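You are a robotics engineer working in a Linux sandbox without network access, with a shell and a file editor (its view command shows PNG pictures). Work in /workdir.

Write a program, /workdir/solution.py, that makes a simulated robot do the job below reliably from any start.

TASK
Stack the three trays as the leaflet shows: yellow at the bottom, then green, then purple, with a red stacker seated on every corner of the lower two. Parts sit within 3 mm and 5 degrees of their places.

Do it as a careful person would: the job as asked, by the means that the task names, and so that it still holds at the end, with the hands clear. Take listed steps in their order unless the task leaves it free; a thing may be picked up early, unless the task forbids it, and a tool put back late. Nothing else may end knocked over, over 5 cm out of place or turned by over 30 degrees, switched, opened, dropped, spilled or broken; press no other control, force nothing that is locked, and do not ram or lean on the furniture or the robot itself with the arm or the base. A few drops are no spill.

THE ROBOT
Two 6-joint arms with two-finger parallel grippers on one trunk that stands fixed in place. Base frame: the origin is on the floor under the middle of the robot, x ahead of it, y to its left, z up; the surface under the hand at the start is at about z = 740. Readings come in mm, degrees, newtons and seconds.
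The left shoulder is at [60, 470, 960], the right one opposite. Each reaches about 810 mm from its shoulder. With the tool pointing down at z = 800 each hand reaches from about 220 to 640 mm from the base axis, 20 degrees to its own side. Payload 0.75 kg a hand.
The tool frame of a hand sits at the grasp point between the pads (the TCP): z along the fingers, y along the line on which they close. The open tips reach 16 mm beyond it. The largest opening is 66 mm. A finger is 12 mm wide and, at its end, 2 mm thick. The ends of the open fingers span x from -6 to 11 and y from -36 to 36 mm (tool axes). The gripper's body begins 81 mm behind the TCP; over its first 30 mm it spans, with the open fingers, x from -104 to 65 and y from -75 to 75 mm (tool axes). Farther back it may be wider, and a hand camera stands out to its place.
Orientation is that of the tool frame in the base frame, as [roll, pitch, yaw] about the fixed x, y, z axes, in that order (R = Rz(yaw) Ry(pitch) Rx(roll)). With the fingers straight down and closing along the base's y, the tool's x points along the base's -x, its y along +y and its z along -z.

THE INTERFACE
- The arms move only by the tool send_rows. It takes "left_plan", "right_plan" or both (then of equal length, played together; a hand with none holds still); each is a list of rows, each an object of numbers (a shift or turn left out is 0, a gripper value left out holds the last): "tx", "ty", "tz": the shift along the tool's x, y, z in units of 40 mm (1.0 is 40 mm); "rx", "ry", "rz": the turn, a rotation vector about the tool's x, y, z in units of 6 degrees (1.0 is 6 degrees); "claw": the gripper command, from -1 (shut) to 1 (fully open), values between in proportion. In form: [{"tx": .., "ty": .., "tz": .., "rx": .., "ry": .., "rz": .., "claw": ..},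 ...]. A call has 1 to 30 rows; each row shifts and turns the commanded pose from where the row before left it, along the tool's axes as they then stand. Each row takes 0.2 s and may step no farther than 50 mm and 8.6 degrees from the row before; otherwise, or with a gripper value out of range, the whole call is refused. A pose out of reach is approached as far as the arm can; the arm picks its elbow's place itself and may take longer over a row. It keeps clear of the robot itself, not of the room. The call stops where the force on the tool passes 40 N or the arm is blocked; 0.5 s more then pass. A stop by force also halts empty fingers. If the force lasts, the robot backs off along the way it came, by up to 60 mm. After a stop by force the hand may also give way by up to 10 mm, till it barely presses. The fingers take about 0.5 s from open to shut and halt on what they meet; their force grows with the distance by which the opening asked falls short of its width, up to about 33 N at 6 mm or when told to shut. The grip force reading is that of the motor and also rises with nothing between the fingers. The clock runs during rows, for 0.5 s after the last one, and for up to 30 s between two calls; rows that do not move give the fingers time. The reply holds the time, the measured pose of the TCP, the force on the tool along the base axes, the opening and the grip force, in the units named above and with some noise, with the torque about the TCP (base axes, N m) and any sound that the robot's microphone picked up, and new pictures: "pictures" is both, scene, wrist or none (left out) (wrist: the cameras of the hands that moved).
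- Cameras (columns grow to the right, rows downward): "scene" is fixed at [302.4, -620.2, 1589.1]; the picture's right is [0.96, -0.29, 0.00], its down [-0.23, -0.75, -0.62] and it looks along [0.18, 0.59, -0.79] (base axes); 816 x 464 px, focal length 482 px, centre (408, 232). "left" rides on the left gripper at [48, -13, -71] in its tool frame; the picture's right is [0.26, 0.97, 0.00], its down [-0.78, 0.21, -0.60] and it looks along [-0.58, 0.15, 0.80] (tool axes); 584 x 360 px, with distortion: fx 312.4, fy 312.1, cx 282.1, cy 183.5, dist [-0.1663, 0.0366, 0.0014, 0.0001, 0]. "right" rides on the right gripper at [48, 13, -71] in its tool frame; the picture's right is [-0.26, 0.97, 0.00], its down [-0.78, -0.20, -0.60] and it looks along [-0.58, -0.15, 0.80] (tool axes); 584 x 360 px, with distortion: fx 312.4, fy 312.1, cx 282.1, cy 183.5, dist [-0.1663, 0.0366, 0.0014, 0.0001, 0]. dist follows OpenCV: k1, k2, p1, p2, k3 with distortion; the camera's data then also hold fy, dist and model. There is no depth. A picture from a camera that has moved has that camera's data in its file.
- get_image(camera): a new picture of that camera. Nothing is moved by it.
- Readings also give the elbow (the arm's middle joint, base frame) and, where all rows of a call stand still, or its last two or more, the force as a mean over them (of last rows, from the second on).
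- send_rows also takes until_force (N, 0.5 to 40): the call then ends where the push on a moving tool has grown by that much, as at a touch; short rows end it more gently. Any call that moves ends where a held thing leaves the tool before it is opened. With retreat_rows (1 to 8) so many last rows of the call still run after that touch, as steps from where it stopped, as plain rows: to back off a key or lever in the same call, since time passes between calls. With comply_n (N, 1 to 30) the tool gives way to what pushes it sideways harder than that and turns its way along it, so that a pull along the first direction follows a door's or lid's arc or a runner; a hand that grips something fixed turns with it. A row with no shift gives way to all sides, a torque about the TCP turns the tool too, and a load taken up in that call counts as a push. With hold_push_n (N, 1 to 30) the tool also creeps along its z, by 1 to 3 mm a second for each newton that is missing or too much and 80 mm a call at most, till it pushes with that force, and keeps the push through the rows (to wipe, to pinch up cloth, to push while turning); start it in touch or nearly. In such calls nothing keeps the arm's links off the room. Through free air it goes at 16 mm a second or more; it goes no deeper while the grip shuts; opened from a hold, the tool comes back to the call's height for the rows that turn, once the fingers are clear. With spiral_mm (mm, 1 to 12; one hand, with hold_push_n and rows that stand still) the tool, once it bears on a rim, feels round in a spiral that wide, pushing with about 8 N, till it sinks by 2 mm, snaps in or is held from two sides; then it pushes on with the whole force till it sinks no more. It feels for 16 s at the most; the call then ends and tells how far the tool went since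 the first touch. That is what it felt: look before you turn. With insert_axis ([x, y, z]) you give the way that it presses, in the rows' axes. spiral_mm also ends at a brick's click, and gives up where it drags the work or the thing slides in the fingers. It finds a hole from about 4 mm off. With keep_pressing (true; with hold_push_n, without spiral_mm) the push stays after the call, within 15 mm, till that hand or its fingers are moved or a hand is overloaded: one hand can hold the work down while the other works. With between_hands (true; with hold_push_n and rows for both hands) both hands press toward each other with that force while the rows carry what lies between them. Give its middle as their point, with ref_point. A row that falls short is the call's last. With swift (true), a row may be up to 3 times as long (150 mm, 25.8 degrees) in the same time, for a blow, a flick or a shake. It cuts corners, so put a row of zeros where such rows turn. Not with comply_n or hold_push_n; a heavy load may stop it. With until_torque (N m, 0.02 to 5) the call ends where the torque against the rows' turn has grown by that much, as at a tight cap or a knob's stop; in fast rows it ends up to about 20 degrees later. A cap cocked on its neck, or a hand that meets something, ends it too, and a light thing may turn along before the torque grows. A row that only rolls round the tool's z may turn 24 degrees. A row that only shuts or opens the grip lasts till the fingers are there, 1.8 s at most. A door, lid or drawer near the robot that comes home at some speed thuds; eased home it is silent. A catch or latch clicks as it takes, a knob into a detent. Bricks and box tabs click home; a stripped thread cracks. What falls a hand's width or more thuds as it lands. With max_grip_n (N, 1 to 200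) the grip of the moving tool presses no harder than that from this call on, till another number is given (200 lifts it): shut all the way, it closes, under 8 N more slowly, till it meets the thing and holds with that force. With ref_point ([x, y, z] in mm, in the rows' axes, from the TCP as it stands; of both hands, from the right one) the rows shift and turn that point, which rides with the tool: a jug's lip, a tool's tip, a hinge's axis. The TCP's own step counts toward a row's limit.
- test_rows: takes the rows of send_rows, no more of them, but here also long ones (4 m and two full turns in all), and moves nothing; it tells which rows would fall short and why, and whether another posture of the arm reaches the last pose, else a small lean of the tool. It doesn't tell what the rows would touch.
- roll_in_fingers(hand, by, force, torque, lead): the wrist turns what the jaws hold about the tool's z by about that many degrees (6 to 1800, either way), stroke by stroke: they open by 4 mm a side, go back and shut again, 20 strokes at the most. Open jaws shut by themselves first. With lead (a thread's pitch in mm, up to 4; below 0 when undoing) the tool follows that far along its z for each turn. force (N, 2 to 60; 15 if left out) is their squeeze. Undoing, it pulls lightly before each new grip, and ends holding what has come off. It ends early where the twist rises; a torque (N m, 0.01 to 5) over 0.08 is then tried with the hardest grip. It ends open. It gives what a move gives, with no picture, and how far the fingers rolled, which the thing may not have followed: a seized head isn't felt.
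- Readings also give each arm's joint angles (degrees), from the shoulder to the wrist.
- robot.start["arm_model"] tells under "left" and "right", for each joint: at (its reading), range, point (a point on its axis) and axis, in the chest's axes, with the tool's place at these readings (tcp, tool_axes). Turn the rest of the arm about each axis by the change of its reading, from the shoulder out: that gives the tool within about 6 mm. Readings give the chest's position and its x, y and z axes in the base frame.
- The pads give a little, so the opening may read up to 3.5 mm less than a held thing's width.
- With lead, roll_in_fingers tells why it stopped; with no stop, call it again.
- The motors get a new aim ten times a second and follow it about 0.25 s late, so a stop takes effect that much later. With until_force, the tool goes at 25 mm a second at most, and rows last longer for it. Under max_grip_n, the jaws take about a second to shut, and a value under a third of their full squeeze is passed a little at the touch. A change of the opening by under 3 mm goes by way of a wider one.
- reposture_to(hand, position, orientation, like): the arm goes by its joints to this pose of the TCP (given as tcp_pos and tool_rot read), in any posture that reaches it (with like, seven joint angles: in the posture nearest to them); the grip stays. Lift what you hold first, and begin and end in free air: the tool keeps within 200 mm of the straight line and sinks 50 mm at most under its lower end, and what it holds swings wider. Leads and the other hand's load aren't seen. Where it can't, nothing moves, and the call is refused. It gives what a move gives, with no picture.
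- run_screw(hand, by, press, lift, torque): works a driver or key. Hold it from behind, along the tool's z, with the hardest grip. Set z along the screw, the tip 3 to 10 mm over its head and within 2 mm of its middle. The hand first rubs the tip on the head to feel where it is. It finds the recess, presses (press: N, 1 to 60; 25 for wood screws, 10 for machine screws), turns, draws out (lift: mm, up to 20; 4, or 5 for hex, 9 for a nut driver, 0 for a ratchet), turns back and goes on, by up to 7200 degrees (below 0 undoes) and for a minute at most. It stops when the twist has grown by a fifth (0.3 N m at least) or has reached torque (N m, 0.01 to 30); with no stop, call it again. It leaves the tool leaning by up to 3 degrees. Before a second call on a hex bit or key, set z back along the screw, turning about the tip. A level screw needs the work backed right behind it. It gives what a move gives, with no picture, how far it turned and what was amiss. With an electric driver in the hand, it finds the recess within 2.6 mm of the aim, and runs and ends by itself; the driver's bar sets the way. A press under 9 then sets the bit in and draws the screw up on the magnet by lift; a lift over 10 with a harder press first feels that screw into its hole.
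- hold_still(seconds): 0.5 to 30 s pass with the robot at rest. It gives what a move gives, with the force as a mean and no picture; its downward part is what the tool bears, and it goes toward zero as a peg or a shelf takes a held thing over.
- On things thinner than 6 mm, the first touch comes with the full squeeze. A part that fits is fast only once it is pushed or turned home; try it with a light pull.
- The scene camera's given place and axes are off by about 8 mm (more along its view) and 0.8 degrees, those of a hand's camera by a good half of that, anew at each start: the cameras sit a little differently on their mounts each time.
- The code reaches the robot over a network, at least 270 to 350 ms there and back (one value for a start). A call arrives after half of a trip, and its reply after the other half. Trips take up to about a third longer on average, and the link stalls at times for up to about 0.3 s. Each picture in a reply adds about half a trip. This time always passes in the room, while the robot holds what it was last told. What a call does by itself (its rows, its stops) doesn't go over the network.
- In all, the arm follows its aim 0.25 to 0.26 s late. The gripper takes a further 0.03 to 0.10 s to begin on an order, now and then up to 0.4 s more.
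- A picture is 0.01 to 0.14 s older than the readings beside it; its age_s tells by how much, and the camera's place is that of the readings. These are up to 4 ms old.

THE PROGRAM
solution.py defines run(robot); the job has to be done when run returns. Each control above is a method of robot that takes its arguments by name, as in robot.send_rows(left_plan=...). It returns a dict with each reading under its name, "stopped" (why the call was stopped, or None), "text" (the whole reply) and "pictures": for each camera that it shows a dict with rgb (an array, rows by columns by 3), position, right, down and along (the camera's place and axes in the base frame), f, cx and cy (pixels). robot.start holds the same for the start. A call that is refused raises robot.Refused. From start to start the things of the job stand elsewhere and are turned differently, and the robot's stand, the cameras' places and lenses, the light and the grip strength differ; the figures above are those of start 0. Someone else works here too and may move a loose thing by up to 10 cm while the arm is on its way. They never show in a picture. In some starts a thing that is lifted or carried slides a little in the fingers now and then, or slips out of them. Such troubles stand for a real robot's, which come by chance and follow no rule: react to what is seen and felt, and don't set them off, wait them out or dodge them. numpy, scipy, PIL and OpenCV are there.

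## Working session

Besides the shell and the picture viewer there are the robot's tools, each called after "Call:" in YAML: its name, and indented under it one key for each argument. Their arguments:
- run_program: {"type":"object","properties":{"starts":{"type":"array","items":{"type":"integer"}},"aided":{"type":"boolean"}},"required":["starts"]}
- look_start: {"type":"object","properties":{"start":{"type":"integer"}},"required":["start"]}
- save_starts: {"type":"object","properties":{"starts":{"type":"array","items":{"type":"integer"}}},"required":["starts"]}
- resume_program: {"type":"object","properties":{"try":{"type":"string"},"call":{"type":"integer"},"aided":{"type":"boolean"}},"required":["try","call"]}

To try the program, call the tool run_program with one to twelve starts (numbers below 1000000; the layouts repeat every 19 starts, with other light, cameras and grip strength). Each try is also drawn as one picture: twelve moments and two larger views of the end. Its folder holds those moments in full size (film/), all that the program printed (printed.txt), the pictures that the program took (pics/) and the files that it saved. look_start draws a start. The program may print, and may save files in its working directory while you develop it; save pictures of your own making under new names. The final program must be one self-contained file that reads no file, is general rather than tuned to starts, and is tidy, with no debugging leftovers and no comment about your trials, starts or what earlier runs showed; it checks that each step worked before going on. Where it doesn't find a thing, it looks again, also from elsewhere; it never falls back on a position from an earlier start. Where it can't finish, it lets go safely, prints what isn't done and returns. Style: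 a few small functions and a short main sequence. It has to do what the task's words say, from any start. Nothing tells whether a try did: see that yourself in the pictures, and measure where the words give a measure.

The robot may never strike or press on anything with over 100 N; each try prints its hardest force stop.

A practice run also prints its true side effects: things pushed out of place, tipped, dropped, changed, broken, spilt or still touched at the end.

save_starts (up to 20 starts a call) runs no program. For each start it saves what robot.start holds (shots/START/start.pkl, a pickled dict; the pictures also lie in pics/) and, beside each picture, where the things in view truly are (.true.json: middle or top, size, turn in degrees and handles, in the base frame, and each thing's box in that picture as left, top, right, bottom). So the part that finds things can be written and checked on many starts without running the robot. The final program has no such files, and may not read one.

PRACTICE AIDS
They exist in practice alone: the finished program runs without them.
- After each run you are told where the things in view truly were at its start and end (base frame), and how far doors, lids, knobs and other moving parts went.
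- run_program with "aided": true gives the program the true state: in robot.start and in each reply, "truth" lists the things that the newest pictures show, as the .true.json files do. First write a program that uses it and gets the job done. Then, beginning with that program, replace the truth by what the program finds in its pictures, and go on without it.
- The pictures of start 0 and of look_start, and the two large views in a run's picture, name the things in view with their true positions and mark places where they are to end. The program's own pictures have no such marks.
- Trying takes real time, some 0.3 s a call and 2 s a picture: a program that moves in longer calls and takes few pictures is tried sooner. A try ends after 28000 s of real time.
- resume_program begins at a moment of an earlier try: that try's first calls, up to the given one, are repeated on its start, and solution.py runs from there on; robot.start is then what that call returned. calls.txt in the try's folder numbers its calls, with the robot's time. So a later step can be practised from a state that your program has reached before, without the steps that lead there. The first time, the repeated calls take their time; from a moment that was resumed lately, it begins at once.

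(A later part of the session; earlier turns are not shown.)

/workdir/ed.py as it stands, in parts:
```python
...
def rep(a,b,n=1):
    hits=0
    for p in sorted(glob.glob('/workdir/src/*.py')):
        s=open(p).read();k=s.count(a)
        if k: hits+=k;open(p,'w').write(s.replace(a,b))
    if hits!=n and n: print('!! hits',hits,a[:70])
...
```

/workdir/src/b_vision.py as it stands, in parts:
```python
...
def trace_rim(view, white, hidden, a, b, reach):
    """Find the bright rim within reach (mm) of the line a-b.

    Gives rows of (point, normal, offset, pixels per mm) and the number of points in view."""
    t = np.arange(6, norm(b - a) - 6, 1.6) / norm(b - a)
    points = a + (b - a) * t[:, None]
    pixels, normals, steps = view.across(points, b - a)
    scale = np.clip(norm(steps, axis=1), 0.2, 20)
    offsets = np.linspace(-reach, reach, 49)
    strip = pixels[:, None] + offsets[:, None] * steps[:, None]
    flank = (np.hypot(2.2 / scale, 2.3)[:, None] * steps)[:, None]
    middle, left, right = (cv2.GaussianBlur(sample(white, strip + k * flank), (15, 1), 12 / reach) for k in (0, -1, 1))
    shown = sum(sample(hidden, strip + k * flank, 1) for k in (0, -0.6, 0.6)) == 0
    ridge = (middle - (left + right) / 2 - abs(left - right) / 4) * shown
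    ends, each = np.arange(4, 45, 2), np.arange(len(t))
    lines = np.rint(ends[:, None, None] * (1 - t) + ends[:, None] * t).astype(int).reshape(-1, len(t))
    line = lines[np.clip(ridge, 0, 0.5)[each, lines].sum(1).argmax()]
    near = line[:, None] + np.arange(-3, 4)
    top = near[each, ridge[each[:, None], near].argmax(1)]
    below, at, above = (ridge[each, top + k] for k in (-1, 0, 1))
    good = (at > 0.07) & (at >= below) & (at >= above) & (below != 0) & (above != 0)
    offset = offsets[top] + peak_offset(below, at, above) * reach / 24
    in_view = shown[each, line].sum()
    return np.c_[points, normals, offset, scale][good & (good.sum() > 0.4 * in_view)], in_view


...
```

```bash
cd /workdir && cat src/e_move.py src/f_job.py; cat dev.py build.sh ed.py tr.sh
```

```text
# ---------------------------------------------------------------- getting about

def levelled(arm, path):
    """The path with the wrist turned so that a carried tray leans no more than at its ends."""
    wrists = forward(arm.shoulder, path) @ shift(z=-HAND)
    ups = (wrists @ arm.grip)[:, :3, 2]
    rightings = np.degrees(np.cross(ups, np.linspace(ups[0], ups[-1], len(path))))
    wrists = np.array([nudged(wrist, np.r_[0, 0, 0, by]) for wrist, by in zip(wrists, rightings)])
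    return arm.joints_for(wrists @ shift(z=HAND), path)


def travel(cell, arm, goal, **options):
    """Go to the joint angles in the lowest arch that keeps the hand and its load clear."""
    shares = np.linspace(0, 1, 31)[:, None]
    arch = np.minimum(4 * np.minimum(shares, 1 - shares), 1)
    boxes = cell.fixtures() + cell.things(but=arm.load) + hand_boxes(cell.other(arm))
    paths = []
    for rise in (0, 3, 6, 10, 15, 22, 30):
        path = arm.q + shares * (goal - arm.q) + rise * arch * [0, -1, 0.5, 0, 0, 0]
        path = levelled(arm, levelled(arm, path)) if arm.has_tray else path
        tools = forward(arm.shoulder, path)
        room = clearance(tools, hand_balls(arm.width), boxes)
        if arm.load:
            room = np.minimum(room, clearance(tools @ arm.grip, arm.load.shape.balls, boxes))
        wanted = np.interp(shares[:, 0], (0, 0.25, 0.75, 1), np.minimum((room[0] - 2, 30, 30, room[-1] - 2), 30))
        paths.append((min((room - wanted).min(), 0), path))
    pace = (28, 5) if arm.has_tray else (45, 8)
    arm.glide(max(paths, key=lambda item: item[0])[1], *pace, **options)


def park(cell, arm):
    """Draw the hand back to its own side."""
    if arm.sign * arm.pose[1, 3] < 280 or arm.pose[2, 3] < 900:
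        travel(cell, arm, np.array([-25 * arm.sign, 5, 100, 0, 75, np.clip(arm.q[5], -90, 90)]))


def go_to(cell, arm, tool, like, **options):
    """Take the tool to a pose by any way, after getting the other hand out of it."""
    other = cell.other(arm)
    if other.sign * (other.pose[1, 3] - tool[1, 3]) < 380:
        park(cell, other)
    travel(cell, arm, arm.joints_for(tool[None], like)[0], **options)


# ---------------------------------------------------------------- looking round

GAZES = np.array([turn(2, bearing) @ turn(1, slant) @ turn(2, roll) @ DOWN @ turn(0, -10)
                  for slant in (4, 17, 30, 43) for bearing in range(0, 360, 30) for roll in range(0, 360, 20)])
CALIBRATION_LOOKS = [(310, (0, 60, -100)), (240, (35, 75, -55)), (320, (-35, 45, -15)),
                     (240, (-30, 85, 25)), (320, (35, 40, 65)), (260, (0, 70, 105))]
SURVEY_SPOTS = [(400, 10), (620, -10), (620, -160), (480, -160), (340, -160), (340, -310), (480, -310),
                (620, -310), (620, -460), (480, -460), (340, -460),
                (420, 130), (600, 150), (590, 280), (380, 280), (380, 420), (590, 420)]


def look(cell, target, distance=330, arm=None, wrist=None, outward=(0, 0, 1)):
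    """A view of the target from about the outward direction, or with the wrist's joints as given."""
    arm = arm or (cell.left if target[1] > 30 else cell.right)
    tools = shift(*target) @ GAZES @ turn(0, 10) @ shift(z=-distance) @ turn(0, -10) @ inv(arm.mount)
    q = inverse(arm.shoulder, tools)[0]
    room = clearance(tools, hand_balls(WIDE_OPEN), cell.fixtures() + cell.things())
    cost = np.where(room > 25, strain(arm, q), np.inf)
    if wrist:
        cost += norm(np.nan_to_num(q[:, 3:] - wrist * arm.mirror[3:]), axis=1) / 10
    else:
        cost += 8 * norm(GAZES[:, :3, :3] @ turn(0, 10)[:3, 2] + unit(np.array(outward)), axis=1)
        cost += norm(np.nan_to_num(q - arm.q), axis=1) / 60
    if np.isinf(cost.min()):
        raise Setback("found no place to look from")
    go_to(cell, arm, tools[cost.argmin()], q[cost.argmin()], opening=WIDE_OPEN)
    return arm.view()


def spot_tray(views, colour):
    """The best fit of a tray in the views that show most of its colour, or None."""
    heights = BOARD_Z + 15 + TRAY_PITCH * np.arange(COLOURS.index(colour) + 1)
    fits = [find_tray(view, colour, heights) for view in sorted(views, key=lambda v: -v.mask[colour].sum())[:3]]
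    return max(filter(None, fits), key=lambda fit: fit.sides + fit.support, default=None)


def calibrate_arms(cell):
    """Look at the yellow tray in many postures to learn how the readings err; find the mat too."""
    park(cell, cell.right)
    fits = (spot_tray([look(cell, (*spot, BOARD_Z), 370, cell.left if spot[1] > -30 else None)], "yellow")
            for spot in [WORK_MIDDLE] + SURVEY_SPOTS)
    first = next(filter(None, fits), None)
    if first is None:
        raise Setback("the yellow tray is nowhere to be seen")
    target, views = (*first.pose[:2, 3], BOARD_Z), []
    for arm in cell.arms:
        views += [look(cell, target, distance, arm, wrist) for distance, wrist in CALIBRATION_LOOKS]
    sightings = [(view, "yellow", fit) for view in views for fit in [spot_tray([view], "yellow")] if fit]
    agreeing = [view.arm for (view, _, _), misfit in zip(sightings, sightings and calibrate(cell.arms, sightings))
                if misfit < 5]
    if min(agreeing.count(arm) for arm in cell.arms) < 5:
        raise Setback("the views of the yellow tray do not agree")
    for view in views:
        view.camera = view.camera_with(view.arm.errors)
    cell.mat = find_mat(views)
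    if cell.mat is None:
        raise Setback("the mat is nowhere to be seen")


def sits(stacker, seat):
    off = gap(stacker, seat)
    return norm(off[:2]) < 4 and abs(off[2]) < 4 and norm(off[3:]) < 7


def make_sure(cell, views, fit):
    """Look closely at a doubtful stacker till it is plain which way round it lies; None if it is none."""
    for outward in ((-1, -1, 2), (-1, 1, 2), (0, 0, 1)):
        if fit.lead > 10 and fit.support > 0.55:
            break
        point = fit.pose[:3, 3]
        with suppress(Setback):
            views.append(look(cell, point, 220, outward=outward))
        fit = locate_stacker(best_views(views, point, 5), point)
    return fit if fit.lead > 4 and fit.support > 0.5 else None


def survey(cell):
    """Find the trays that are not built in and the stackers, and tell which of these are seated."""
    if cell.mat is None:
        calibrate_arms(cell)
    views = [look(cell, (*spot, BOARD_Z)) for spot in SURVEY_SPOTS]
    for colour in COLOURS[cell.level:]:
        fit = spot_tray(views, colour)
        if fit is None:
            raise Setback(f"the {colour} tray is nowhere to be seen")
        tray = cell.trays.setdefault(colour, Thing(f"{colour} tray", TRAY, fit.pose))
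        tray.pose = facing(fit.pose, tray.pose)
    fits = [make_sure(cell, views, fit) for fit in find_stackers(views) if abs(fit.pose[1, 3]) < 560 or fit.lead > 10]
    cell.seated, cell.loose = set(), []
    for fit in filter(None, fits):
        corners = {i for i, seat in enumerate(SEATS) if sits(fit.pose, cell.top.pose @ seat)}
        beneath = any(apart(fit.pose, cell.top.pose @ shift(z=-TRAY_PITCH) @ seat) < 15 for seat in SEATS)
        cell.seated |= corners
        if not corners and not beneath:
            cell.loose.append(Thing("stacker", STACKER, fit.pose))
    cell.known = True


# ---------------------------------------------------------------- handling things

LYING_DOUBT = (8, 8, 0.7, 0.4, 0.4, 8)      # of the pose of a thing that can only have slid


class Moved(Setback):
    """A thing was seen somewhat off its place: plan anew, but there is no need to search."""


def seen_pose(view, thing, guess, doubt, sides=2):
    """The pose of a thing that should be near the guess; a setback if the view does not show it there."""
    if thing.shape is TRAY:
        fit = fit_tray(view, guess, (min(doubt[0], 8) + 4, 5, 4), doubt)
        found = fit.sides >= sides and (fit.support > 0.6 or not sides)
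    else:
        guesses = [nudged(guess, [0, 0, 0, 0, 0, yaw]) for yaw in (0, -15, 15)]
        fit = fit_stackers([view], guesses, (8, 6, 4, 3, 2, 1.5), doubt)[0]
        found = fit.support > 0.5
    if not found:
        raise Setback(f"the {thing.name} is not where it should be")
    return fit.pose


def check_grip(arm, view):
    """Measure how a stacker sits in the fingers: as before, slid between the pads, or askew."""
    fits = []
    for axis, angles, doubt, handicap in ((1, [0], (4, 2, 4, 0.4, 0.4, 0.4), 0),
                                          (1, range(-30, 31, 10), (8, 2, 8, 0.4, 10, 0.4), 8),
                                          (2, range(-30, 31, 15), (8, 8, 8, 10, 10, 10), 25)):
        guesses = [arm.pose @ nudged(arm.grip, np.eye(6)[3 + axis] * angle) for angle in angles]
        fit = fit_stackers([view], guesses, (7, 5, 3, 2, 1.5, 1.2), doubt, arm.pose)[0]
        fits.append(fit._replace(score=fit.score - handicap))
    fit = max(fits, key=lambda fit: fit.score)
    if fit.support < 0.5:
        raise Setback("the stacker does not show in the fingers")
    arm.grip = inv(arm.pose) @ fit.pose


def pick(cell, move):
    """Look at the thing from close by, grip it, lift it and see that it is held."""
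    arm, thing, shape = move.arm, move.thing, move.thing.shape
    tool = thing.pose @ move.grasp
    like = tool_costs(arm, tool[None], 0, [])[1][0]
    go_to(cell, arm, tool @ shift(z=-BACK_OFF), like, opening=WIDE_OPEN)
    pose = seen_pose(arm.view(), thing, thing.pose, LYING_DOUBT)
    thing.pose, moved = pose, norm(gap(thing.pose, pose)) > 9
    if moved:
        raise Moved(f"the {thing.name} has shifted")
    tool = pose @ move.grasp
    arm.line(tool @ shift(z=-25), opening=shape.opening)
    arm.settle(tool @ shift(z=-25), ROUGH)
    arm.line(tool, 10)
    arm.settle(tool, ROUGH, 2)
    arm.fingers(0)
    if not shape.widths[0] < arm.width < shape.widths[1]:
        let_go(arm, shape.opening)
        raise Setback(f"the fingers did not get the {thing.name}")
    arm.load, arm.grip = thing, inv(move.grasp)
    arm.line(shift(z=LIFT) @ arm.held)
    if shape is STACKER:
        check_grip(arm, arm.view())


def let_go(arm, opening):
    """Open the fingers and draw them back the way they point."""
    if arm.load:
        arm.load.pose = arm.held
    arm.load, arm.grip = None, np.eye(4)
    arm.fingers(opening)
    arm.line(arm.pose @ shift(z=-BACK_OFF))


def carry(cell, arm, place, rise, aside=0):
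    """Bring the load to so high above the place, if it can be put there the way it is held."""
    tool = place @ inv(arm.grip)
    cost, q = tool_costs(arm, tool[None], arm.width, [])
    if np.isinf(cost[0]):
        raise Setback(f"the {arm.load.name} is held too awkwardly")
    go_to(cell, arm, hovering(tool, rise, aside), q[0])


def set_down(cell, arm, place):
    carry(cell, arm, place, 35)
    if not arm.has_tray:
        check_grip(arm, arm.view())
    arm.line(shift(z=9) @ place)
    arm.settle(shift(z=7) @ place, 1.5 * ROUGH, 3)
    arm.settle(shift(z=0.5) @ place, [3, 3, 1.2, 2, 2, 3], 2)
    let_go(arm, arm.load.shape.opening)


def lower(arm, place, rises, tolerance):
    """Lower the load onto the place by steps; False if something stops it on the way."""
    for rise in rises:
        arm.step(shift(z=rise) @ place, tolerance)
        if arm.held[2, 3] > place[2, 3] + rise + 4:
            return False
    return True


def slip_on(arm, seat):
    """Lower a stacker's slot over the rim, feeling round for it if it stands on top."""
    lower(arm, seat, (10, 7.5, 4), FINE)
    for radius, press in ((1.5, 7), (2.5, 3), (3.5, 2), (0, 0)):
        if arm.held[2, 3] < seat[2, 3] + 5.5:
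            arm.step(shift(z=seat[2, 3] + 0.5 - arm.held[2, 3]) @ arm.held, FINE)
            return True
        if radius:
            arm.stir(radius, press)
    return False


def seat_stacker(cell, arm, corner):
    """Line the held stacker up with the rim as both show in one picture, slip it on and check it."""
    tray, stacker = cell.top, arm.load
    carry(cell, arm, tray.pose @ SEATS[corner], 32, ASIDE)
    for _ in range(3):
        view = arm.view()
        check_grip(arm, view)
        rim = seen_pose(view, tray, tray.pose, LYING_DOUBT)
        arm.line(shift(z=SLOT_DEPTH + 10) @ rim @ SEATS[corner])
        arm.settle(shift(z=SLOT_DEPTH + 6) @ rim @ SEATS[corner], ROUGH)
        view = arm.view()
        check_grip(arm, view)
        seat = seen_pose(view, tray, rim, (0.5, 0.5, 0.2, 0.1, 0.1, 0.15), sides=0) @ SEATS[corner]
        arm.settle(shift(z=SLOT_DEPTH + 4) @ seat, FINE)
        if slip_on(arm, seat):
            break
        arm.line(shift(z=32) @ seat, 8)
        arm.line(hovering(seat @ inv(arm.grip), 32, ASIDE) @ arm.grip)
    else:
        raise Setback("the stacker does not go onto the rim")
    let_go(arm, STACKER.opening)
    arm.line(hovering(arm.pose, 0, 25), opening=WIDE_OPEN)
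    view = arm.view()
    if not sits(seen_pose(view, stacker, seat, (4, 4, 3, 3, 3, 6)),
                seen_pose(view, tray, rim, LYING_DOUBT) @ SEATS[corner]):
        raise Setback("the stacker does not sit on its corner")
    cell.loose.remove(stacker)
    cell.seated.add(corner)


def seat_tray(cell, arm, place):
    """Lower the held tray between the stackers' fences while the other hand's camera watches."""
    tray, watcher = arm.load, cell.other(arm)
    view = look(cell, place[:3, 3] - [0, 0, 15], 340, watcher, outward=(-0.15, watcher.sign, 1.1))
    below = seen_pose(view, cell.top, cell.top.pose, (8, 8, 4, 2, 2, 4))
    place = facing(below, place) @ shift(z=TRAY_PITCH)
    tool = place @ inv(arm.grip)
    travel(cell, arm, arm.joints_for((shift(z=40) @ tool)[None], tool_costs(arm, tool[None], 0, [])[1][0])[0])
    for rise in (FENCE_HEIGHT + 12, FENCE_HEIGHT + 4):
        arm.grip = inv(arm.pose) @ seen_pose(watcher.view(), tray, arm.held, (8, 8, 8, 5, 5, 5), sides=3)
        arm.settle(shift(z=rise) @ place, FLAT)
    if not lower(arm, place, (11, 7, 3.5, 0.5), FLAT):
        raise Setback(f"the {tray.name} does not go between the fences")
    let_go(arm, TRAY.opening)
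    pose = seen_pose(watcher.view(), tray, place, (8, 8, 8, 4, 4, 4))
    if abs(act(inv(place) @ pose, RIM_CORNERS) - RIM_CORNERS).max() > 4:
        raise Setback(f"the {tray.name} does not sit on its stackers")
    tray.pose = shift(*pose[:2, 3], cell.top.pose[2, 3] + TRAY_PITCH) @ turn(2, yaw_of(pose))
    cell.level, cell.seated = cell.level + 1, set()


# ---------------------------------------------------------------- the job

def move_tray(cell, tray, goal, finish):
    move = plan_move(cell, [tray], np.array([goal, goal @ turn(2, 180)]), tray_rests(cell, tray))
    pick(cell, move)
    if move.final and finish is seat_tray:
        return seat_tray(cell, move.arm, move.place)
    set_down(cell, move.arm, move.place)
    tray.pose = seen_pose(look(cell, move.place[:3, 3], 300, move.arm), tray, move.place, (10, 10, 4, 2, 2, 5))


def add_stacker(cell):
    """Take a stacker one move nearer to the farthest empty corner."""
    corner = max(set(range(4)) - cell.seated, key=lambda i: (cell.top.pose @ SEATS[i])[:2, 3] @ [1, -0.2])
    move = plan_move(cell, cell.loose, (cell.top.pose @ SEATS[corner])[None], stacker_rests(cell))
    pick(cell, move)
    if move.final:
        seat_stacker(cell, move.arm, corner)
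    else:
        set_down(cell, move.arm, move.place)


def next_step(cell):
    """Do the first thing that is still to be done."""
    if not cell.known:
        return survey(cell)
    if cell.level == 0 and not cell.seated and not well_sited(cell):
        move_tray(cell, cell.top, stack_site(cell), set_down)
    elif len(cell.seated) < 4:
        add_stacker(cell)
    else:
        move_tray(cell, cell.trays[COLOURS[cell.level + 1]], cell.top.pose @ shift(z=TRAY_PITCH), seat_tray)


def run(robot):
    cv2.setNumThreads(1)
    cell = Cell(robot)
    while cell.level < 2:
        try:
            next_step(cell)
        except Moved as setback:
            print(setback)
    for arm in cell.arms:
        park(cell, arm)
"""development only: tracing of the program's functions"""
import pickle,time,traceback,os,json
import numpy as np
def instrument(G):
    np.set_printoptions(precision=1,suppress=True,linewidth=200)
    S=dict(n=0,clock=0,depth=0,truth=None);out=open('trace.txt','w',buffering=1);rec=open('rec.pkl','wb')
    def say(*a): print(f"{S['n']:4d} {S['clock']:6.1f}",'  '*S['depth'],*a,file=out)
    def keep(*a): pickle.dump(a,rec);rec.flush()
    def P(M): return 'None' if M is None else f"{M[:3,3]} y{G['yaw_of'](M):.1f} t{G['tilt_of'](M):.1f}"
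    def tr(M,tray):
        if M is None or not S['truth']: return ''
        c=(M@G['shift'](z=-10*tray))[:3,3];T=[t for t in S['truth'] if (t['size'][0]==240)==tray and 'board' not in t['name'] and 'mat' not in t['name']]
        if not T: return ''
        t=min(T,key=lambda t:np.linalg.norm(t['centre']-c));return f" | err {c-t['centre']} y{t['yaw']} t{t['tilt']}"
    G['say']=say
    class Robot:
        def __init__(s,r): s.r=r;s.start=r.start;s.Refused=r.Refused
        def __getattr__(s,k):
            def f(**kw):
                try: r=getattr(s.r,k)(**kw)
                except s.Refused as e: S['n']+=1;say('REFUSED',k,e);raise
                S['n']+=1;S['clock']=r.get('clock',S['clock'])
                if r.get('pictures'): S['truth']=r.get('truth')
                if r.get('stopped'): say('STOPPED',r['stopped'])
                for l in r['text'].split('\n'):
                    if any(w in l for w in('sound','heard','thud','reach')): say('TEXT',l)
                keep('reply',S['n'],k,{a:b for a,b in r.items() if a not in('pictures','text')})
                return r
            return f
    def wrap(owner,name,before=None,after=None):
        f=owner[name] if isinstance(owner,dict) else getattr(owner,name)
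        def g(*a,**k):
            if before: before(*a,**k)
            S['depth']+=bool(before)
            try: r=f(*a,**k)
            finally: S['depth']-=bool(before)
            if after: after(r,*a,**k)
            return r
        owner.__setitem__(name,g) if isinstance(owner,dict) else setattr(owner,name,g)
    gap=G['gap'];inv=np.linalg.inv
    def v(r,s,arm,p): s.n=S['n'];keep('view',s.n,dict(side=arm.side,camera=s.camera,lens=s.lens,joints=s.joints,reading=s.reading,mount=arm.mount,errors=arm.errors,width=arm.width))
    wrap(G['View'],'__init__',after=v)
    A=G['Arm']
    wrap(A,'follow',after=lambda r,s,path,**k:keep('follow',S['n'],s.side,np.array(path)[-2:],len(path),s.aim-s.joints,s.q))
    wrap(A,'step',after=lambda r,s,goal,tol:say('step',gap(goal,s.held),'lead',s.aim-s.joints))
    wrap(A,'line',after=lambda r,s,goal,*a,**k:say('line',gap(goal,s.held),'lead',s.aim-s.joints))
    wrap(A,'stir',after=lambda r,s,*a:say('STIR',a,P(s.held)))
    wrap(A,'fingers',after=lambda r,s,o:say('fingers',o,s.width))
    wrap(G,'travel',after=lambda r,c,arm,goal,**k:say('travel',arm.side,np.round(goal).astype(int),gap(G['forward'](arm.shoulder,goal),arm.pose)))
    wrap(G,'calibrate',after=lambda r,arms,s:say('calibrate',r,*[a.errors for a in arms]))
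    wrap(G,'find_stackers',after=lambda r,vs:(keep('find',S['n'],[x.n for x in vs]),[say('found',P(f.pose),f'sup {f.support:.2f} lead {f.lead:.0f}') for f in r]))
    wrap(G,'fit_tray',after=lambda r,*a,**k:S.update(q=f'sides {r.sides} sup {r.support:.2f}'))
    wrap(G,'fit_stackers',after=lambda r,*a,**k:S.update(q=f'sup {r[0].support:.2f} sc {r[0].score:.0f}',all=S.get('all',[])[-3:]+[f'{r[0].support:.2f}/{r[0].score:.0f}']))
    seen=G['seen_pose'];grip=G['check_grip']
    def sp(view,thing,guess,doubt,**k):
        r=None
        try: r=seen(view,thing,guess,doubt,**k);return r
        finally: keep('seen',S['n'],view.n,thing.name,guess,doubt,r);say('seen',thing.name,P(r),'' if r is None else gap(guess,r),S['q'],tr(r,'tray' in thing.name))
    def cg(arm,view):
        g=arm.grip;r=None;S['all']=[]
        try: grip(arm,view);r=arm.held
        finally: keep('seen',S['n'],view.n,'grip',arm.pose@g,g,r);say('grip',P(r),gap(g,arm.grip),S['all'],tr(r,False))
    G['seen_pose']=sp;G['check_grip']=cg
    wrap(G,'survey',lambda c:say('SURVEY'),lambda r,c:[say('mat',P(c.mat),c.seated)]+[say(' ',t.name,P(t.pose)) for t in[*c.trays.values(),*c.loose]])
    wrap(G,'pick',lambda c,m:say('PICK',m.arm.side,m.thing.name,P(m.thing.pose),'tool',P(m.thing.pose@m.grasp),'to',P(m.place),m.final))
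    for n in('seat_stacker','seat_tray','set_down','recover','inspect'):
        if n in G: wrap(G,n,lambda *a,n=n:say(n.upper()),lambda *a,n=n:say(n,'ok'))
    def si(s,*a): Exception.__init__(s,*a);say('SETBACK',*a)
    G['Setback'].__init__=si
    run=G['run']
    def main(robot):
        try: run(Robot(robot))
        except Exception as e: say(traceback.format_exc());print('EXC',repr(e))
        say('END');print('t',S['clock'],'calls',S['n'])
    G['run']=main
def records(d):
    f=open(d+'/rec.pkl','rb');R=[]
    while True:
        try: R.append(pickle.load(f))
        except Exception: return R
#!/bin/bash
# build.sh [final]
cd /workdir; cat src/*.py > solution.py
[ "$1" = final ] || cat >> solution.py <<'X'


import sys; sys.path.insert(0, '/workdir'); import dev; dev.instrument(globals())
X
python3 -m py_compile solution.py && wc -l solution.py
import glob
def rep(a,b,n=1):
    hits=0
    for p in sorted(glob.glob('/workdir/src/*.py')):
        s=open(p).read();k=s.count(a)
        if k: hits+=k;open(p,'w').write(s.replace(a,b))
    if hits!=n and n: print('!! hits',hits,a[:70])
def redef(name,text):
    """replace a top-level def or method"""
    import re
    for p in sorted(glob.glob('/workdir/src/*.py')):
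        L=open(p).read().split('\n')
        for i,l in enumerate(L):
            m=re.match(r'( *)def '+name+r'\(',l)
            if m:
                j=i+1
                while j<len(L) and (not L[j].strip() or len(L[j])-len(L[j].lstrip())>len(m[1])): j+=1
                while not L[j-1].strip(): j-=1
                if not text:
                    while j<len(L) and not L[j].strip(): j+=1
                L[i:j]=text.strip('\n').split('\n') if text else [];open(p,'w').write('\n'.join(L));return
    print('!! no def',name)
#!/bin/bash
# tr.sh run from to [grep -v pattern]
awk -v a=$2 -v b=$3 '$1+0>=a && $1+0<=b' /workdir/runs/$1/trace.txt | grep -Ev "${4:-zzzz}" | sed 's/  */ /g;s/\[ /[/g;s/ \]/]/g' | cut -d' ' -f2,4- | cut -c1-200
```

```bash
cd /workdir && python3 - <<'E'
from ed import *
rep("line = lines[np.clip(ridge, 0, 0.5)[each, lines].sum(1).argmax()]","line = lines[np.tanh(np.maximum(ridge, 0))[each, lines].sum(1).argmax()]")
E
./build.sh; cat strips.py off.py show.py; python3 strips.py 014_start8 73 76 85 88 014_start1 89 66 013_start1 90
```

```text
1239 solution.py
exec(open('/workdir/off.py').read())
rows=[]
for a in sys.argv[1:]:
    if '_' in a: R=Run(a);continue
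    n=int(a);v=R.view(n);s=[s for s in R.seen if s[1]==n and 'tray' in s[2]][0]
    f=fit_tray(v,s[3],(10,5,4),LYING_DOUBT);print(n,f.sides,round(f.support,2),f.pose[:3,3],round(yaw_of(f.pose),2));C=act(f.pose,RIM_CORNERS);ims=[]
    for i in range(4):
        p,_,st=v.across(np.linspace(C[i-1],C[i],280),C[i]-C[i-1]);o=np.linspace(-8,8,97);S=p[:,None]+o[:,None]*st[:,None]
        im=np.clip(sample(v.rgb,S)*1.3,0,255).astype('u1');b=sample(v.blind,S)>0;b[::2]=False;b[:,::2]=False;im[b]=(0,0,255);im[::8,48]=(255,0,0);im[0]=im[:,0]=255;ims.append(im.swapaxes(0,1))
    rows+=ims
sheet(rows,4)
# offline helpers: exec(open('off.py').read())
import glob,sys,time,pickle,dev
from PIL import Image
exec(''.join(open(f).read() for f in sorted(glob.glob('/workdir/src/*.py'))))
np.set_printoptions(precision=2,suppress=True,linewidth=200)
class Run:
    def __init__(s,d):
        s.d=glob.glob(f'/workdir/runs/{d}')[0];s.R=dev.records(s.d);s.V={r[1]:r[2] for r in s.R if r[0]=='view'};s.seen=[r[1:] for r in s.R if r[0]=='seen'];s.reply={r[1]:r[3] for r in s.R if r[0]=='reply'}
    def view(s,n):
        m=s.V[n];a=Arm.__new__(Arm);a.__dict__.update({k:m[k] for k in('side','joints','reading','mount','errors','width')});a.shoulder=np.array([60,470 if a.side=='left' else -470,960.]);a.load=a.width<40 or None;a.grip=np.eye(4)
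        L=m['lens'];v=View(a,dict(rgb=np.array(Image.open(sorted(glob.glob(s.d+'/pics/*.png'),key=lambda f:int(f.split('/')[-1].split('_')[0]))[3+sorted(s.V).index(n)]).convert('RGB')),f=L[0],fy=L[1],cx=L[2],cy=L[3],dist=L[4:]));v.n=n;return v
def draw(v,items,k=1.0,gain=1.3):
    im=cv2.resize(np.clip(v.rgb*float(gain),0,255).astype('u1'),None,fx=k,fy=k,interpolation=cv2.INTER_CUBIC)
    def dot(u,c): cv2.circle(im,tuple(np.clip(np.rint((u+.5)*k-.5),-9999,9999).astype(int).tolist()),1,c,-1)
    for name,P in items:
        if P is None: continue
        if 'tray' in name:
            C=act(P,RIM_CORNERS)
            for i in range(4):
                for u in v.project(np.linspace(C[i-1],C[i],30)): dot(u,(0,0,255))
        else:
            sh,sd=edge_kinds(v,P[None])
            for u,a,b in zip(v.project(act(P,EDGE_POINTS)),sh[0],sd[0]):
                if a: dot(u,(0,255,255) if b else (255,255,0))
    cv2.putText(im,str(v.n),(4,14),0,.5,(255,255,255),2);cv2.putText(im,str(v.n),(4,14),0,.5,(0,0,0),1);return im
def sheet(ims,cols,f='/workdir/v/a.png'):
    ims=list(ims)+[np.zeros_like(ims[0])]*(-len(ims)%cols);Image.fromarray(np.vstack([np.hstack(ims[i:i+cols]) for i in range(0,len(ims),cols)])).save(f)
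# show.py scale cols run n n ... [run n ...]: pictures with the fitted poses
exec(open('/workdir/off.py').read())
ims=[]
for a in sys.argv[3:]:
    if '_' in a: R=Run(a);continue
    n=int(a);ims.append(draw(R.view(n),[(s[2],s[5] if s[5] is not None else s[3]) for s in R.seen if s[1]==n],float(sys.argv[1])))
sheet(ims,int(sys.argv[2]))
73 3 1.0 [463.3   41.93 764.56] 92.75
76 2 0.98 [463.45  41.56 764.75] 92.71
85 3 1.0 [462.63  41.39 764.62] 92.29
88 2 0.98 [462.63  41.   764.72] 92.2
89 1 0.98 [470.26   2.35 765.55] -89.7
66 2 0.99 [479.01 -80.27 764.33] 0.38
90 2 0.99 [470.58   1.73 765.35] -88.96
```

Call:
run_program:
  starts: [1,8,2,5]
  aided: true

```text
start 1: the program ran to its end; ended at 282 s after 163 calls; force stops 0; side effects: none; picture: runs/017_start1/film.png
truly, at the start (base frame, mm): egg tray middle [481.0, -74.0, 755.0], turned -180.0 degrees; pea soup tray middle [523.0, 316.0, 765.0], turned -93.0 degrees; berry puree tray middle [347.0, 325.0, 765.0], turned -93.0 degrees; corner stacker middle [336.0, -215.0, 776.0], turned -95.0 degrees; corner stacker middle [347.0, -310.0, 776.0], turned -169.0 degrees; corner stacker middle [281.0, -375.0, 776.0], turned -152.0 degrees; corner stacker middle [425.0, -264.0, 776.0], turned 73.0 degrees; corner stacker middle [432.0, -362.0, 776.0], turned 62.0 degrees; corner stacker middle [583.0, -190.0, 761.0], turned 127.0 degrees; corner stacker middle [499.0, -344.0, 776.0], turned 52.0 degrees; corner stacker middle [498.0, -443.0, 761.0], turned -45.0 degrees; green mat middle [479.0, -15.0, 742.0], turned -90.0 degrees; stacker board middle [402.0, -294.0, 747.0], turned -95.0 degrees; tray board middle [435.0, 321.0, 747.0], turned -93.0 degrees; stacking leaflet middle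 [769.0, 19.0, 873.0], turned -99.0 degrees
truly, at the end (base frame, mm): egg tray middle [474.0, 7.0, 755.0], turned 91.0 degrees; pea soup tray middle [523.0, 316.0, 765.0], turned -93.0 degrees; berry puree tray middle [347.0, 325.0, 765.0], turned -93.0 degrees; corner stacker middle [539.0, -99.0, 777.0], turned 91.0 degrees; corner stacker middle [414.0, -102.0, 777.0], turned 1.0 degrees; corner stacker middle [425.0, -264.0, 776.0], turned 73.0 degrees; corner stacker middle [535.0, 115.0, 777.0], turned -179.0 degrees; corner stacker middle [583.0, -190.0, 761.0], turned 127.0 degrees; corner stacker middle [499.0, -344.0, 776.0], turned 52.0 degrees; corner stacker middle [498.0, -443.0, 761.0], turned -45.0 degrees; green mat middle [480.0, -15.0, 742.0], turned -90.0 degrees; stacker board middle [401.0, -294.0, 747.0], turned -95.0 degrees; tray board middle [435.0, 321.0, 747.0], turned -93.0 degrees; stacking leaflet middle [769.0, 19.0, 873.0], turned -99.0 degrees
EXC Setback('the yellow tray is not where it should be')
t 281.3 calls 163

start 8: the program ran to its end; ended at 280 s after 151 calls; force stops 0; side effects: none; picture: runs/017_start8/film.png
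truly, at the start (base frame, mm): egg tray middle [461.0, 36.0, 755.0], turned -88.0 degrees; pea soup tray middle [566.0, 397.0, 765.0], turned 150.0 degrees; berry puree tray middle [338.0, 334.0, 765.0], turned -90.0 degrees; corner stacker middle [383.0, -207.0, 776.0], turned -159.0 degrees; corner stacker middle [408.0, -290.0, 776.0], turned 125.0 degrees; corner stacker middle [386.0, -436.0, 761.0], turned 78.0 degrees; corner stacker middle [455.0, -188.0, 776.0], turned -3.0 degrees; corner stacker middle [436.0, -347.0, 776.0], turned 90.0 degrees; corner stacker middle [539.0, -122.0, 760.0], turned -26.0 degrees; corner stacker middle [583.0, -237.0, 761.0], turned 166.0 degrees; corner stacker middle [536.0, -305.0, 776.0], turned 117.0 degrees; stacker board middle [436.0, -275.0, 747.0], turned -90.0 degrees; green mat middle [461.0, 36.0, 742.0], turned -88.0 degrees; tray board middle [426.0, 334.0, 747.0], turned -90.0 degrees
truly, at the end (base frame, mm): egg tray middle [462.0, 36.0, 755.0], turned -88.0 degrees; pea soup tray middle [566.0, 397.0, 765.0], turned 150.0 degrees; berry puree tray middle [338.0, 334.0, 765.0], turned -90.0 degrees; corner stacker middle [404.0, -72.0, 777.0], turned 2.0 degrees; corner stacker middle [408.0, -290.0, 776.0], turned 125.0 degrees; corner stacker middle [386.0, -436.0, 761.0], turned 78.0 degrees; corner stacker middle [528.0, -68.0, 777.0], turned 92.0 degrees; corner stacker middle [436.0, -347.0, 776.0], turned 90.0 degrees; corner stacker middle [537.0, -129.0, 757.0], turned -27.0 degrees; corner stacker middle [583.0, -237.0, 761.0], turned 166.0 degrees; corner stacker middle [521.0, 145.0, 777.0], turned -178.0 degrees; green mat middle [461.0, 36.0, 742.0], turned -88.0 degrees; tray board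 middle [426.0, 334.0, 747.0], turned -90.0 degrees; stacker board middle [436.0, -275.0, 747.0], turned -90.0 degrees; stacking leaflet middle [764.0, 35.0, 873.0], turned -88.0 degrees
EXC Setback('the yellow tray is not where it should be')
t 279.8 calls 151

start 2: the program ran to its end; ended at 264 s after 139 calls; force stops 0; side effects: none; picture: runs/017_start2/film.png
truly, at the start (base frame, mm): egg tray middle [497.0, -47.0, 755.0], turned 106.0 degrees; pea soup tray middle [553.0, 239.0, 765.0], turned -85.0 degrees; berry puree tray middle [364.0, 331.0, 765.0], turned -93.0 degrees; corner stacker middle [424.0, -220.0, 776.0], turned -143.0 degrees; corner stacker middle [414.0, -325.0, 776.0], turned 0.0 degrees; corner stacker middle [312.0, -361.0, 761.0], turned -106.0 degrees; corner stacker middle [478.0, -292.0, 776.0], turned -47.0 degrees; corner stacker middle [449.0, -480.0, 761.0], turned 126.0 degrees; corner stacker middle [645.0, -250.0, 757.0], turned 106.0 degrees; corner stacker middle [585.0, -320.0, 776.0], turned 160.0 degrees; corner stacker middle [515.0, -366.0, 776.0], turned -141.0 degrees; green mat middle [536.0, -35.0, 742.0], turned -90.0 degrees; stacker board middle [486.0, -325.0, 747.0], turned -90.0 degrees; tray board middle [478.0, 261.0, 747.0], turned -95.0 degrees
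truly, at the end (base frame, mm): egg tray middle [501.0, -12.0, 755.0], turned 90.0 degrees; pea soup tray middle [553.0, 239.0, 765.0], turned -85.0 degrees; berry puree tray middle [364.0, 331.0, 765.0], turned -93.0 degrees; corner stacker middle [564.0, -119.0, 777.0], turned 90.0 degrees; corner stacker middle [414.0, -325.0, 776.0], turned 0.0 degrees; corner stacker middle [312.0, -361.0, 761.0], turned -106.0 degrees; corner stacker middle [478.0, -292.0, 776.0], turned -47.0 degrees; corner stacker middle [562.0, 95.0, 777.0], turned 180.0 degrees; corner stacker middle [645.0, -250.0, 757.0], turned 106.0 degrees; corner stacker middle [585.0, -320.0, 776.0], turned 160.0 degrees; corner stacker middle [515.0, -366.0, 776.0], turned -141.0 degrees; tray board middle [478.0, 261.0, 747.0], turned -95.0 degrees; green mat middle [536.0, -35.0, 742.0], turned -90.0 degrees; stacker board middle [486.0, -325.0, 747.0], turned -90.0 degrees; stacking leaflet middle [821.0, -8.0, 873.0], turned -82.0 degrees
EXC Setback('the stacker is not where it should be')
t 263.5 calls 139

start 5: the program ran to its end; ended at 310 s after 174 calls; force stops 0; side effects: none; picture: runs/017_start5/film.png
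truly, at the start (base frame, mm): egg tray middle [470.0, 39.0, 755.0], turned -85.0 degrees; pea soup tray middle [518.0, 387.0, 765.0], turned -83.0 degrees; berry puree tray middle [343.0, 367.0, 765.0], turned -83.0 degrees; corner stacker middle [345.0, -107.0, 757.0], turned -10.0 degrees; corner stacker middle [348.0, -267.0, 776.0], turned 2.0 degrees; corner stacker middle [325.0, -354.0, 776.0], turned 77.0 degrees; corner stacker middle [417.0, -248.0, 776.0], turned -79.0 degrees; corner stacker middle [423.0, -337.0, 776.0], turned 92.0 degrees; corner stacker middle [562.0, -197.0, 761.0], turned -58.0 degrees; corner stacker middle [522.0, -300.0, 776.0], turned -80.0 degrees; corner stacker middle [525.0, -364.0, 776.0], turned -144.0 degrees; stacker board middle [420.0, -265.0, 747.0], turned -88.0 degrees; green mat middle [470.0, 39.0, 742.0], turned -85.0 degrees
truly, at the end (base frame, mm): egg tray middle [465.0, 12.0, 755.0], turned -86.0 degrees; pea soup tray middle [518.0, 387.0, 765.0], turned -83.0 degrees; berry puree tray middle [343.0, 367.0, 765.0], turned -83.0 degrees; corner stacker middle [345.0, -107.0, 757.0], turned -10.0 degrees; corner stacker middle [348.0, -267.0, 776.0], turned 2.0 degrees; corner stacker middle [410.0, -99.0, 777.0], turned 4.0 degrees; corner stacker middle [534.0, -91.0, 777.0], turned 94.0 degrees; corner stacker middle [520.0, 123.0, 777.0], turned -176.0 degrees; corner stacker middle [562.0, -197.0, 761.0], turned -58.0 degrees; corner stacker middle [522.0, -300.0, 776.0], turned -80.0 degrees; corner stacker middle [525.0, -364.0, 776.0], turned -144.0 degrees; stacker board middle [420.0, -265.0, 747.0], turned -88.0 degrees; green mat middle [470.0, 39.0, 742.0], turned -85.0 degrees; tray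 board middle [430.0, 377.0, 747.0], turned -83.0 degrees; stacking leaflet middle [754.0, 103.0, 873.0], turned -82.0 degrees
EXC Setback('the yellow tray is not where it should be')
t 310.0 calls 174
```

```bash
cd /workdir && ./tr.sh 017_start1 83 112; for r in 1 8 2 5; do echo == $r; grep -c STIR runs/017_start$r/trace.txt; grep -B8 -m1 "SETBACK the.*not where" runs/017_start$r/trace.txt | sed 's/  */ /g' | cut -c1-220; done
```

```text
83 line [-1.1 -0.1 -0.8 -0.1 0.2 -0.1] lead [0.1 -2.2 -0.9 -0.1 0.4 0.1]
84 grip [342.5 -315.8 823.3] y-169.5 t0.5 [-1.6 -0.3 0.7 0.1 0.2 -0.2] ['0.89/60', '0.89/66', '0.88/63'] | err [-3.5 -4.8 1.3] y-169.0 t0
84 SEAT_STACKER
85 travel right [28 48 65 23 59 107] [-0.7 -1.3 -1. 0. 0.3 0.2]
86 grip [535.1 -136.6 808.9] y90.6 t0.4 [0.1 0.1 -0.2 -0. 0.2 0.] ['0.84/60', '0.81/68', '0.81/68'] | err [-2.9 -6.6 1.9] y91.0 t1
86 seen yellow tray [470. 0.8 765.4] y-89.6 t0.2 [-1.1 0.1 -0.1 0. -0. -0.2] sides 3 sup 0.98 | err [-3. -5.2 0.4] y91.0 t0
87 line [-1.8 -0.9 -2.2 -0.2 0.2 0.1] lead [0.1 -0.2 -1.3 0. 0.4 0.5]
88 grip [531.7 -107.2 794.4] y90.4 t0.2 [0. -0. -0. -0. 0.2 -0.] ['0.91/68', '0.89/73', '0.88/73'] | err [-2.3 -6.2 1.4] y91.0 t0
88 seen yellow tray [470. 0.8 765.4] y-89.6 t0.2 [0.1 0. -0. 0. -0. 0.] sides 2 sup 0.80 | err [-3. -5.2 0.4] y91.0 t0
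89 step [-1.4 -0.3 -0.2 -0.1 0.3 0.] lead [0.1 -0.4 -0.8 0.1 -0.3 0.2]
90 step [-0.2 -0.2 -0.4 -0.2 0.2 -0.3] lead [0. -0.5 -0.6 0.4 -0.3 -0.3]
91 step [-1.2 0.5 0.2 -0. 0.2 0.3] lead [0. -0.5 -0.6 0.1 -0.6 0.1]
92 step [0.2 0.6 1. -0. 0.1 0.1] lead [-0. -0.4 -0.5 0.1 -0.6 0.1]
93 step [0.4 0.8 4.3 0.1 -0. 0.1] lead [-0. -0.1 -0.5 0.1 -0.8 0.]
94 STIR (1.5, 7) [535.4 -105. 778.6] y90.4 t0.5
95 step [0.1 0.1 0.5 -0. 0. 0.1] lead [0.1 -0.2 -0.3 -0.1 -0.4 0.3]
96 fingers 50 50.4
97 line [0.4 0.5 -1.4 -0.3 -0.2 0.2] lead [-0.2 -2.9 0.1 0.2 0.3 -0.2]
98 line [0.3 0.5 0.8 0.2 -0.1 0.] lead [-0.2 -2.8 0.1 0.2 -0.1 -0.2]
99 seen stacker [534.6 -105.1 775.4] y90.3 t0.1 [1.2 1.5 -2.1 -0.1 0. -0.1] sup 0.83 sc 32 | err [-3.4 -6.1 -1.6] y91.0 t0
99 seen yellow tray [470.8 1.4 765.4] y-89.1 t0.2 [0.9 0.6 -0. 0.1 0. 0.6] sides 2 sup 1.00 | err [-3.2 -5.5 0.4] y91.0 t0
99 seat_stacker ok
99 PICK right stacker [428.1 -367.1 776.9] y62.4 t0.5 tool [430.3 -368.3 784.9] y152.4 t179.5 to [333. 0. 761.5] y120.0 t0.0 False
100 travel right [15 17 110 1 53 42] [1.6 0.7 0.1 0. -0.2 0.2]
101 seen stacker [427.3 -367. 777.4] y62.2 t0.3 [-0.9 0.1 0.5 -0.2 0.1 -0.2] sup 0.86 sc 70 | err [-4.7 -5. 1.4] y62.0 t0
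102 line [0.4 -0.7 -2.2 0. 0. 0.2] lead [0.2 -0.3 0.1 -0.2 0.1 0.7]
103 line [-2.9 -0.4 -2.4 -0.3 0.3 -0.2] lead [0.1 -0.1 -0.2 0.1 -0.2 0.1]
104 step [-2. -0.3 -2.6 -0.2 0.1 -0.1] lead [-0. -2.2 -0.2 0.2 -0.2 -0.2]
105 step [-0.3 0.2 0.5 0. -0.5 -0.] lead [0. -2.2 -0.2 0.2 -0.1 -0.1]
106 fingers 0 33.2
107 line [-0.6 -0.4 0.2 -0.1 -0.2 -0.4] lead [0. -1.9 -0.9 0.3 0.4 -0.3]
108 grip [428.1 -367. 823.5] y61.9 t0.4 [-0.1 -0.2 1.1 0.4 0.3 -0.] ['0.77/55', '0.77/57', '0.79/57'] | err [-4.9 -5. 0.5] y62.0 t1
108 SET_DOWN
109 travel right [60 49 63 0 68 30] [-2.6 -0.2 -2.7 0.1 0.3 0.1]
110 grip [330.4 0. 794.] y120.1 t0.5 [0. -0. -0.1 0.1 0.1 0.] ['0.91/95', '0.91/95', '0.91/95'] | err [-1.6 -5. 2.] y120.0 t0
111 line [-1.1 -0.1 -1.8 -0.1 -0. 0.] lead [-0.3 -0.4 0. -0.2 -0.2 0.1]
112 step [-0.4 -0. 1.3 -0.1 0. -0.] lead [-0.2 -0.2 -0.1 -0.1 -0.4 0.1]
== 1
2
 156 272.6 step [0.7 1.1 1.2 0.4 0.3 0.1] lead [-0.1 -0.2 -0.5 -0.3 -0. 0.3]
 157 273.6 step [ 0.9 -0.1 -0.2 0. 0.3 -0.1] lead [-0.1 -0.3 -0.5 -0.3 0. 0.3]
 158 274.6 step [ 0.4 -0.2 -0.4 -0.4 0.3 -0.1] lead [-0.1 -0.4 -0.5 -0.1 -0. 0.1]
 159 275.6 step [-0.1 -0.2 1.3 -0.1 0. 0.1] lead [-0.1 -0.3 -0.4 -0.2 -0.3 0.2]
 160 276.9 fingers 50 50.4
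 161 278.8 line [-0.2 1. -0.2 0.1 -0.3 -0. ] lead [-0.1 -2.5 -0.1 0.5 0.4 -0.8]
 162 280.3 line [-0.6 1.1 0.1 0. -0.4 0.1] lead [-0.1 -2.4 0.1 0.4 -0.2 -0.4]
 163 281.3 seen stacker [ 411.4 -105.8 776.1] y0.5 t0.4 [ 0.6 0.7 -1.7 0.1 0.3 -0.4] sup 0.88 sc 31 | err [-2.6 -3.8 -0.9] y1.0 t0
 163 281.3 SETBACK the yellow tray is not where it should be
== 8
2
 144 270.1 step [-1.5 0.3 1. -0.6 0.5 -0.1] lead [-0.1 -0.7 -0.1 0.1 -0.5 -0. ]
 145 271.2 step [ 0.1 1.1 2.1 -0.3 0.4 0. ] lead [-0.1 -0.2 0. 0. -0.4 0.2]
 146 272.3 step [ 0.4 0.6 -0.9 -0.4 0.4 -0.1] lead [-0.1 -0.4 0. 0. -0.2 0.3]
 147 273.4 step [-0. 0.1 1.3 0.1 0. -0.1] lead [-0.1 -0.2 0. 0. -0.4 0.2]
 148 275.1 fingers 50 50.2
 149 277.2 line [ 0.5 2.1 0. -0.2 -0. 0.2] lead [ 0. -2.9 0.7 0.2 -0.1 0. ]
 150 278.7 line [ 0.3 -0.1 2. -0.1 -0.3 0.3] lead [ 0.1 -2.6 0.4 -0. -0.5 0.4]
 151 279.8 seen stacker [408.2 -66.8 777.8] y2.9 t2.4 [ 0.1 1.9 0.7 2.3 0.3 -0. ] sup 0.84 sc 25 | err [4.2 5.2 0.8] y2.0 t0
 151 279.8 SETBACK the yellow tray is not where it should be
== 2
1
 131 252.8 step [ 0.8 -0. 0.4 0.2 0.3 0.1] lead [-0.1 -0.7 -0.2 -0.4 -0.1 0.3]
 132 254.1 step [ 1. -0.5 1.3 0.1 0. -0.1] lead [-0.1 -0.6 -0.2 -0.4 0. 0.2]
 133 255.3 step [ 0.2 -1.2 2.6 0. 0.2 -0.2] lead [-0.1 -0.3 -0.2 -0.2 -0.1 0.1]
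 134 256.4 step [-0.4 -0.7 -1.4 0.2 0.3 -0.5] lead [-0. -0.4 -0.3 -0.1 0. -0.3]
 135 257.5 step [-0. -0. 2. 0.1 -0. -0. ] lead [-0.3 -0.4 -0.2 0.6 -0.3 -0.8]
 136 258.8 fingers 50 50.0
 137 260.9 line [ 0.3 -0.8 -0.7 0.2 -0.1 -0.2] lead [ 0.3 -3. 0.2 -0.2 0.2 0.2]
 138 262.4 line [-0.1 -0.3 -0.2 0.1 -0.1 0.1] lead [ 0.4 -2.9 0.2 -0.5 -0.2 0.4]
 139 263.5 SETBACK the stacker is not where it should be
== 5
1
 167 300.8 step [ 1.4 0.9 2.5 0.2 -0.5 -0.1] lead [ 0.1 -0.1 -0.7 -0.2 0.1 0.6]
 168 301.9 step [ 0.5 0.8 0.7 -0. -0.2 -0.1] lead [ 0. -0.1 -0.7 -0.1 0.1 0.4]
 169 303.0 step [ 0. 0.5 -0. -0.4 0.2 -0.2] lead [-0. -0.2 -0.5 0.4 -0.1 -0.2]
 170 304.0 step [ 0.1 0.4 2.7 0.2 -0.1 -0. ] lead [ 0. 0.2 -0.4 0.2 -0.3 -0.3]
 171 305.2 fingers 50 50.1
 172 307.3 line [-0.2 1.1 -2. 0. 0. 0.1] lead [-0.2 -2.8 0.1 -0.3 0.5 0.4]
 173 308.7 line [ 0.5 1.5 1.9 0.1 -0.2 0. ] lead [-0.3 -2.6 0.4 0.4 -0.4 -0.3]
 174 310.0 seen stacker [419.1 -99.7 779.3] y3.0 t2.3 [ 0.3 0.3 2.9 -0.5 -1.6 -0.4] sup 0.84 sc 42 | err [ 9.1 -0.7 2.3] y4.0 t0
 174 310.0 SETBACK the yellow tray is not where it should be
```

```bash
cd /workdir && python3 show.py 1 2 017_start1 99 163 017_start8 151 017_start2 139 017_start5 174; for r in 1 8 2 5; do grep -A1 -m1 "SETBACK the.*not where" runs/017_start$r/trace.txt | tail -1; done; grep "seen yellow" runs/017_start{5,8}/trace.txt | sed 's/  */ /g' | cut -c20-220
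```

```text
 163  281.3    seen yellow tray None  sides 1 sup 0.99 
 151  279.8    seen yellow tray None  sides 1 sup 1.00 
 139  263.5    seen stacker None  sup 0.49 sc 15 
 174  310.0    seen yellow tray None  sides 1 sup 1.00 
ce.txt: 77 149.3 seen yellow tray [481.1 38.7 765.7] y95.0 t0.5 [-0. 0.7 -0.1 0.1 0.1 0.3] sides 3 sup 0.99 | err [11.2 -0.4 0.7] y-85.0 t0
ce.txt: 92 171.7 seen yellow tray [475.4 9.2 764.9] y93.9 t0.6 [ 0.4 -1.8 -0.1 0.2 -0.6 -0.1] sides 4 sup 1.00 | err [11.5 -2.7 -0.1] y-86.0 t0
ce.txt: 102 193.4 seen yellow tray [474.5 9.9 765.5] y93.9 t0.5 [-0.9 0.7 0.6 -0.3 0.1 0. ] sides 3 sup 0.99 | err [10.6 -2.1 0.5] y-86.0 t0
ce.txt: 105 197.3 seen yellow tray [474.3 10. 765.5] y93.9 t0.5 [-0.2 0.1 0. -0. -0. -0. ] sides 2 sup 0.99 | err [10.4 -2. 0.5] y-86.0 t0
ce.txt: 115 209.8 seen yellow tray [474.4 10.6 765.2] y93.9 t0.5 [-0. 0.6 -0.3 0. -0. -0. ] sides 3 sup 1.00 | err [10.5 -1.4 0.2] y-86.0 t0
ce.txt: 140 258.6 seen yellow tray [475.3 9.3 765.8] y93.8 t0.6 [-0.1 0.1 0.9 0.4 0.4 -0.1] sides 3 sup 0.92 | err [11.3 -2.6 0.8] y-86.0 t0
ce.txt: 142 261.6 seen yellow tray [475.5 9.1 765.8] y93.8 t0.6 [ 0.2 -0.2 0. 0. 0. -0. ] sides 3 sup 0.97 | err [11.6 -2.8 0.8] y-86.0 t0
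ce.txt: 153 276.9 seen yellow tray [476.4 8.8 765.8] y93.6 t0.5 [ 1.1 -0.5 -0. -0. 0. -0.2] sides 2 sup 0.99 | err [11.4 -3.1 0.8] y-86.0 t0
ce.txt: 163 295.7 seen yellow tray [475.2 11.2 764.9] y93.4 t0.6 [-0.2 1.9 0. 0. 0. -0.5] sides 2 sup 1.00 | err [10.3 -0.8 -0.1] y-86.0 t0
ce.txt: 166 299.6 seen yellow tray [475.2 11.2 764.9] y93.4 t0.6 [ 0. 0. -0. 0. -0. 0.] sides 1 sup 0.67 | err [10.3 -0.8 -0.1] y-86.0 t0
ce.txt: 174 310.0 seen yellow tray None sides 1 sup 1.00 
ce.txt: 73 148.5 seen yellow tray [463.5 41.3 765. ] y92.8 t0.1 [-0.5 -0.4 0.1 -0. 0. 0.1] sides 3 sup 0.99 | err [ 2.5 5.3 -0. ] y-88.0 t0
ce.txt: 76 152.8 seen yellow tray [463.6 41. 765. ] y92.8 t0.1 [ 0.1 -0.3 -0. -0. 0. -0. ] sides 2 sup 0.98 | err [ 2.7 5. -0. ] y-88.0 t0
ce.txt: 86 168.4 seen yellow tray [464.7 41.8 764.5] y93.2 t0.2 [ 1.2 0.6 -0.5 0. -0.1 0.3] sides 4 sup 0.99 | err [ 2.7 4.9 -0.5] y-88.0 t0
ce.txt: 113 220.1 seen yellow tray [464.9 41.4 764.9] y92.9 t0.2 [ 0.9 -0.3 -0. 0. -0. 0.2] sides 3 sup 0.99 | err [ 2.9 4.4 -0.1] y-88.0 t0
ce.txt: 116 224.3 seen yellow tray [465. 41.4 764.9] y92.9 t0.2 [ 0.1 0. 0. 0. 0. -0. ] sides 2 sup 0.90 | err [ 3. 4.4 -0.1] y-88.0 t0
ce.txt: 126 239.4 seen yellow tray [465. 41. 764.9] y92.7 t0.2 [ 0.2 -0.4 -0. 0. -0. -0.2] sides 2 sup 1.00 | err [ 3. 5. -0.1] y-88.0 t0
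ce.txt: 136 260.6 seen yellow tray [465.3 42.3 764.9] y92.9 t0.2 [ 1.3 0.6 0. -0. -0. 0.2] sides 2 sup 0.99 | err [ 3.3 6.3 -0.1] y-88.0 t0
ce.txt: 138 263.5 seen yellow tray [465.3 42.1 764.9] y92.9 t0.2 [ 0. -0.2 0. -0. 0. -0. ] sides 2 sup 0.87 | err [ 3.3 6.1 -0.1] y-88.0 t0
ce.txt: 151 279.8 seen yellow tray None sides 1 sup 1.00 
```

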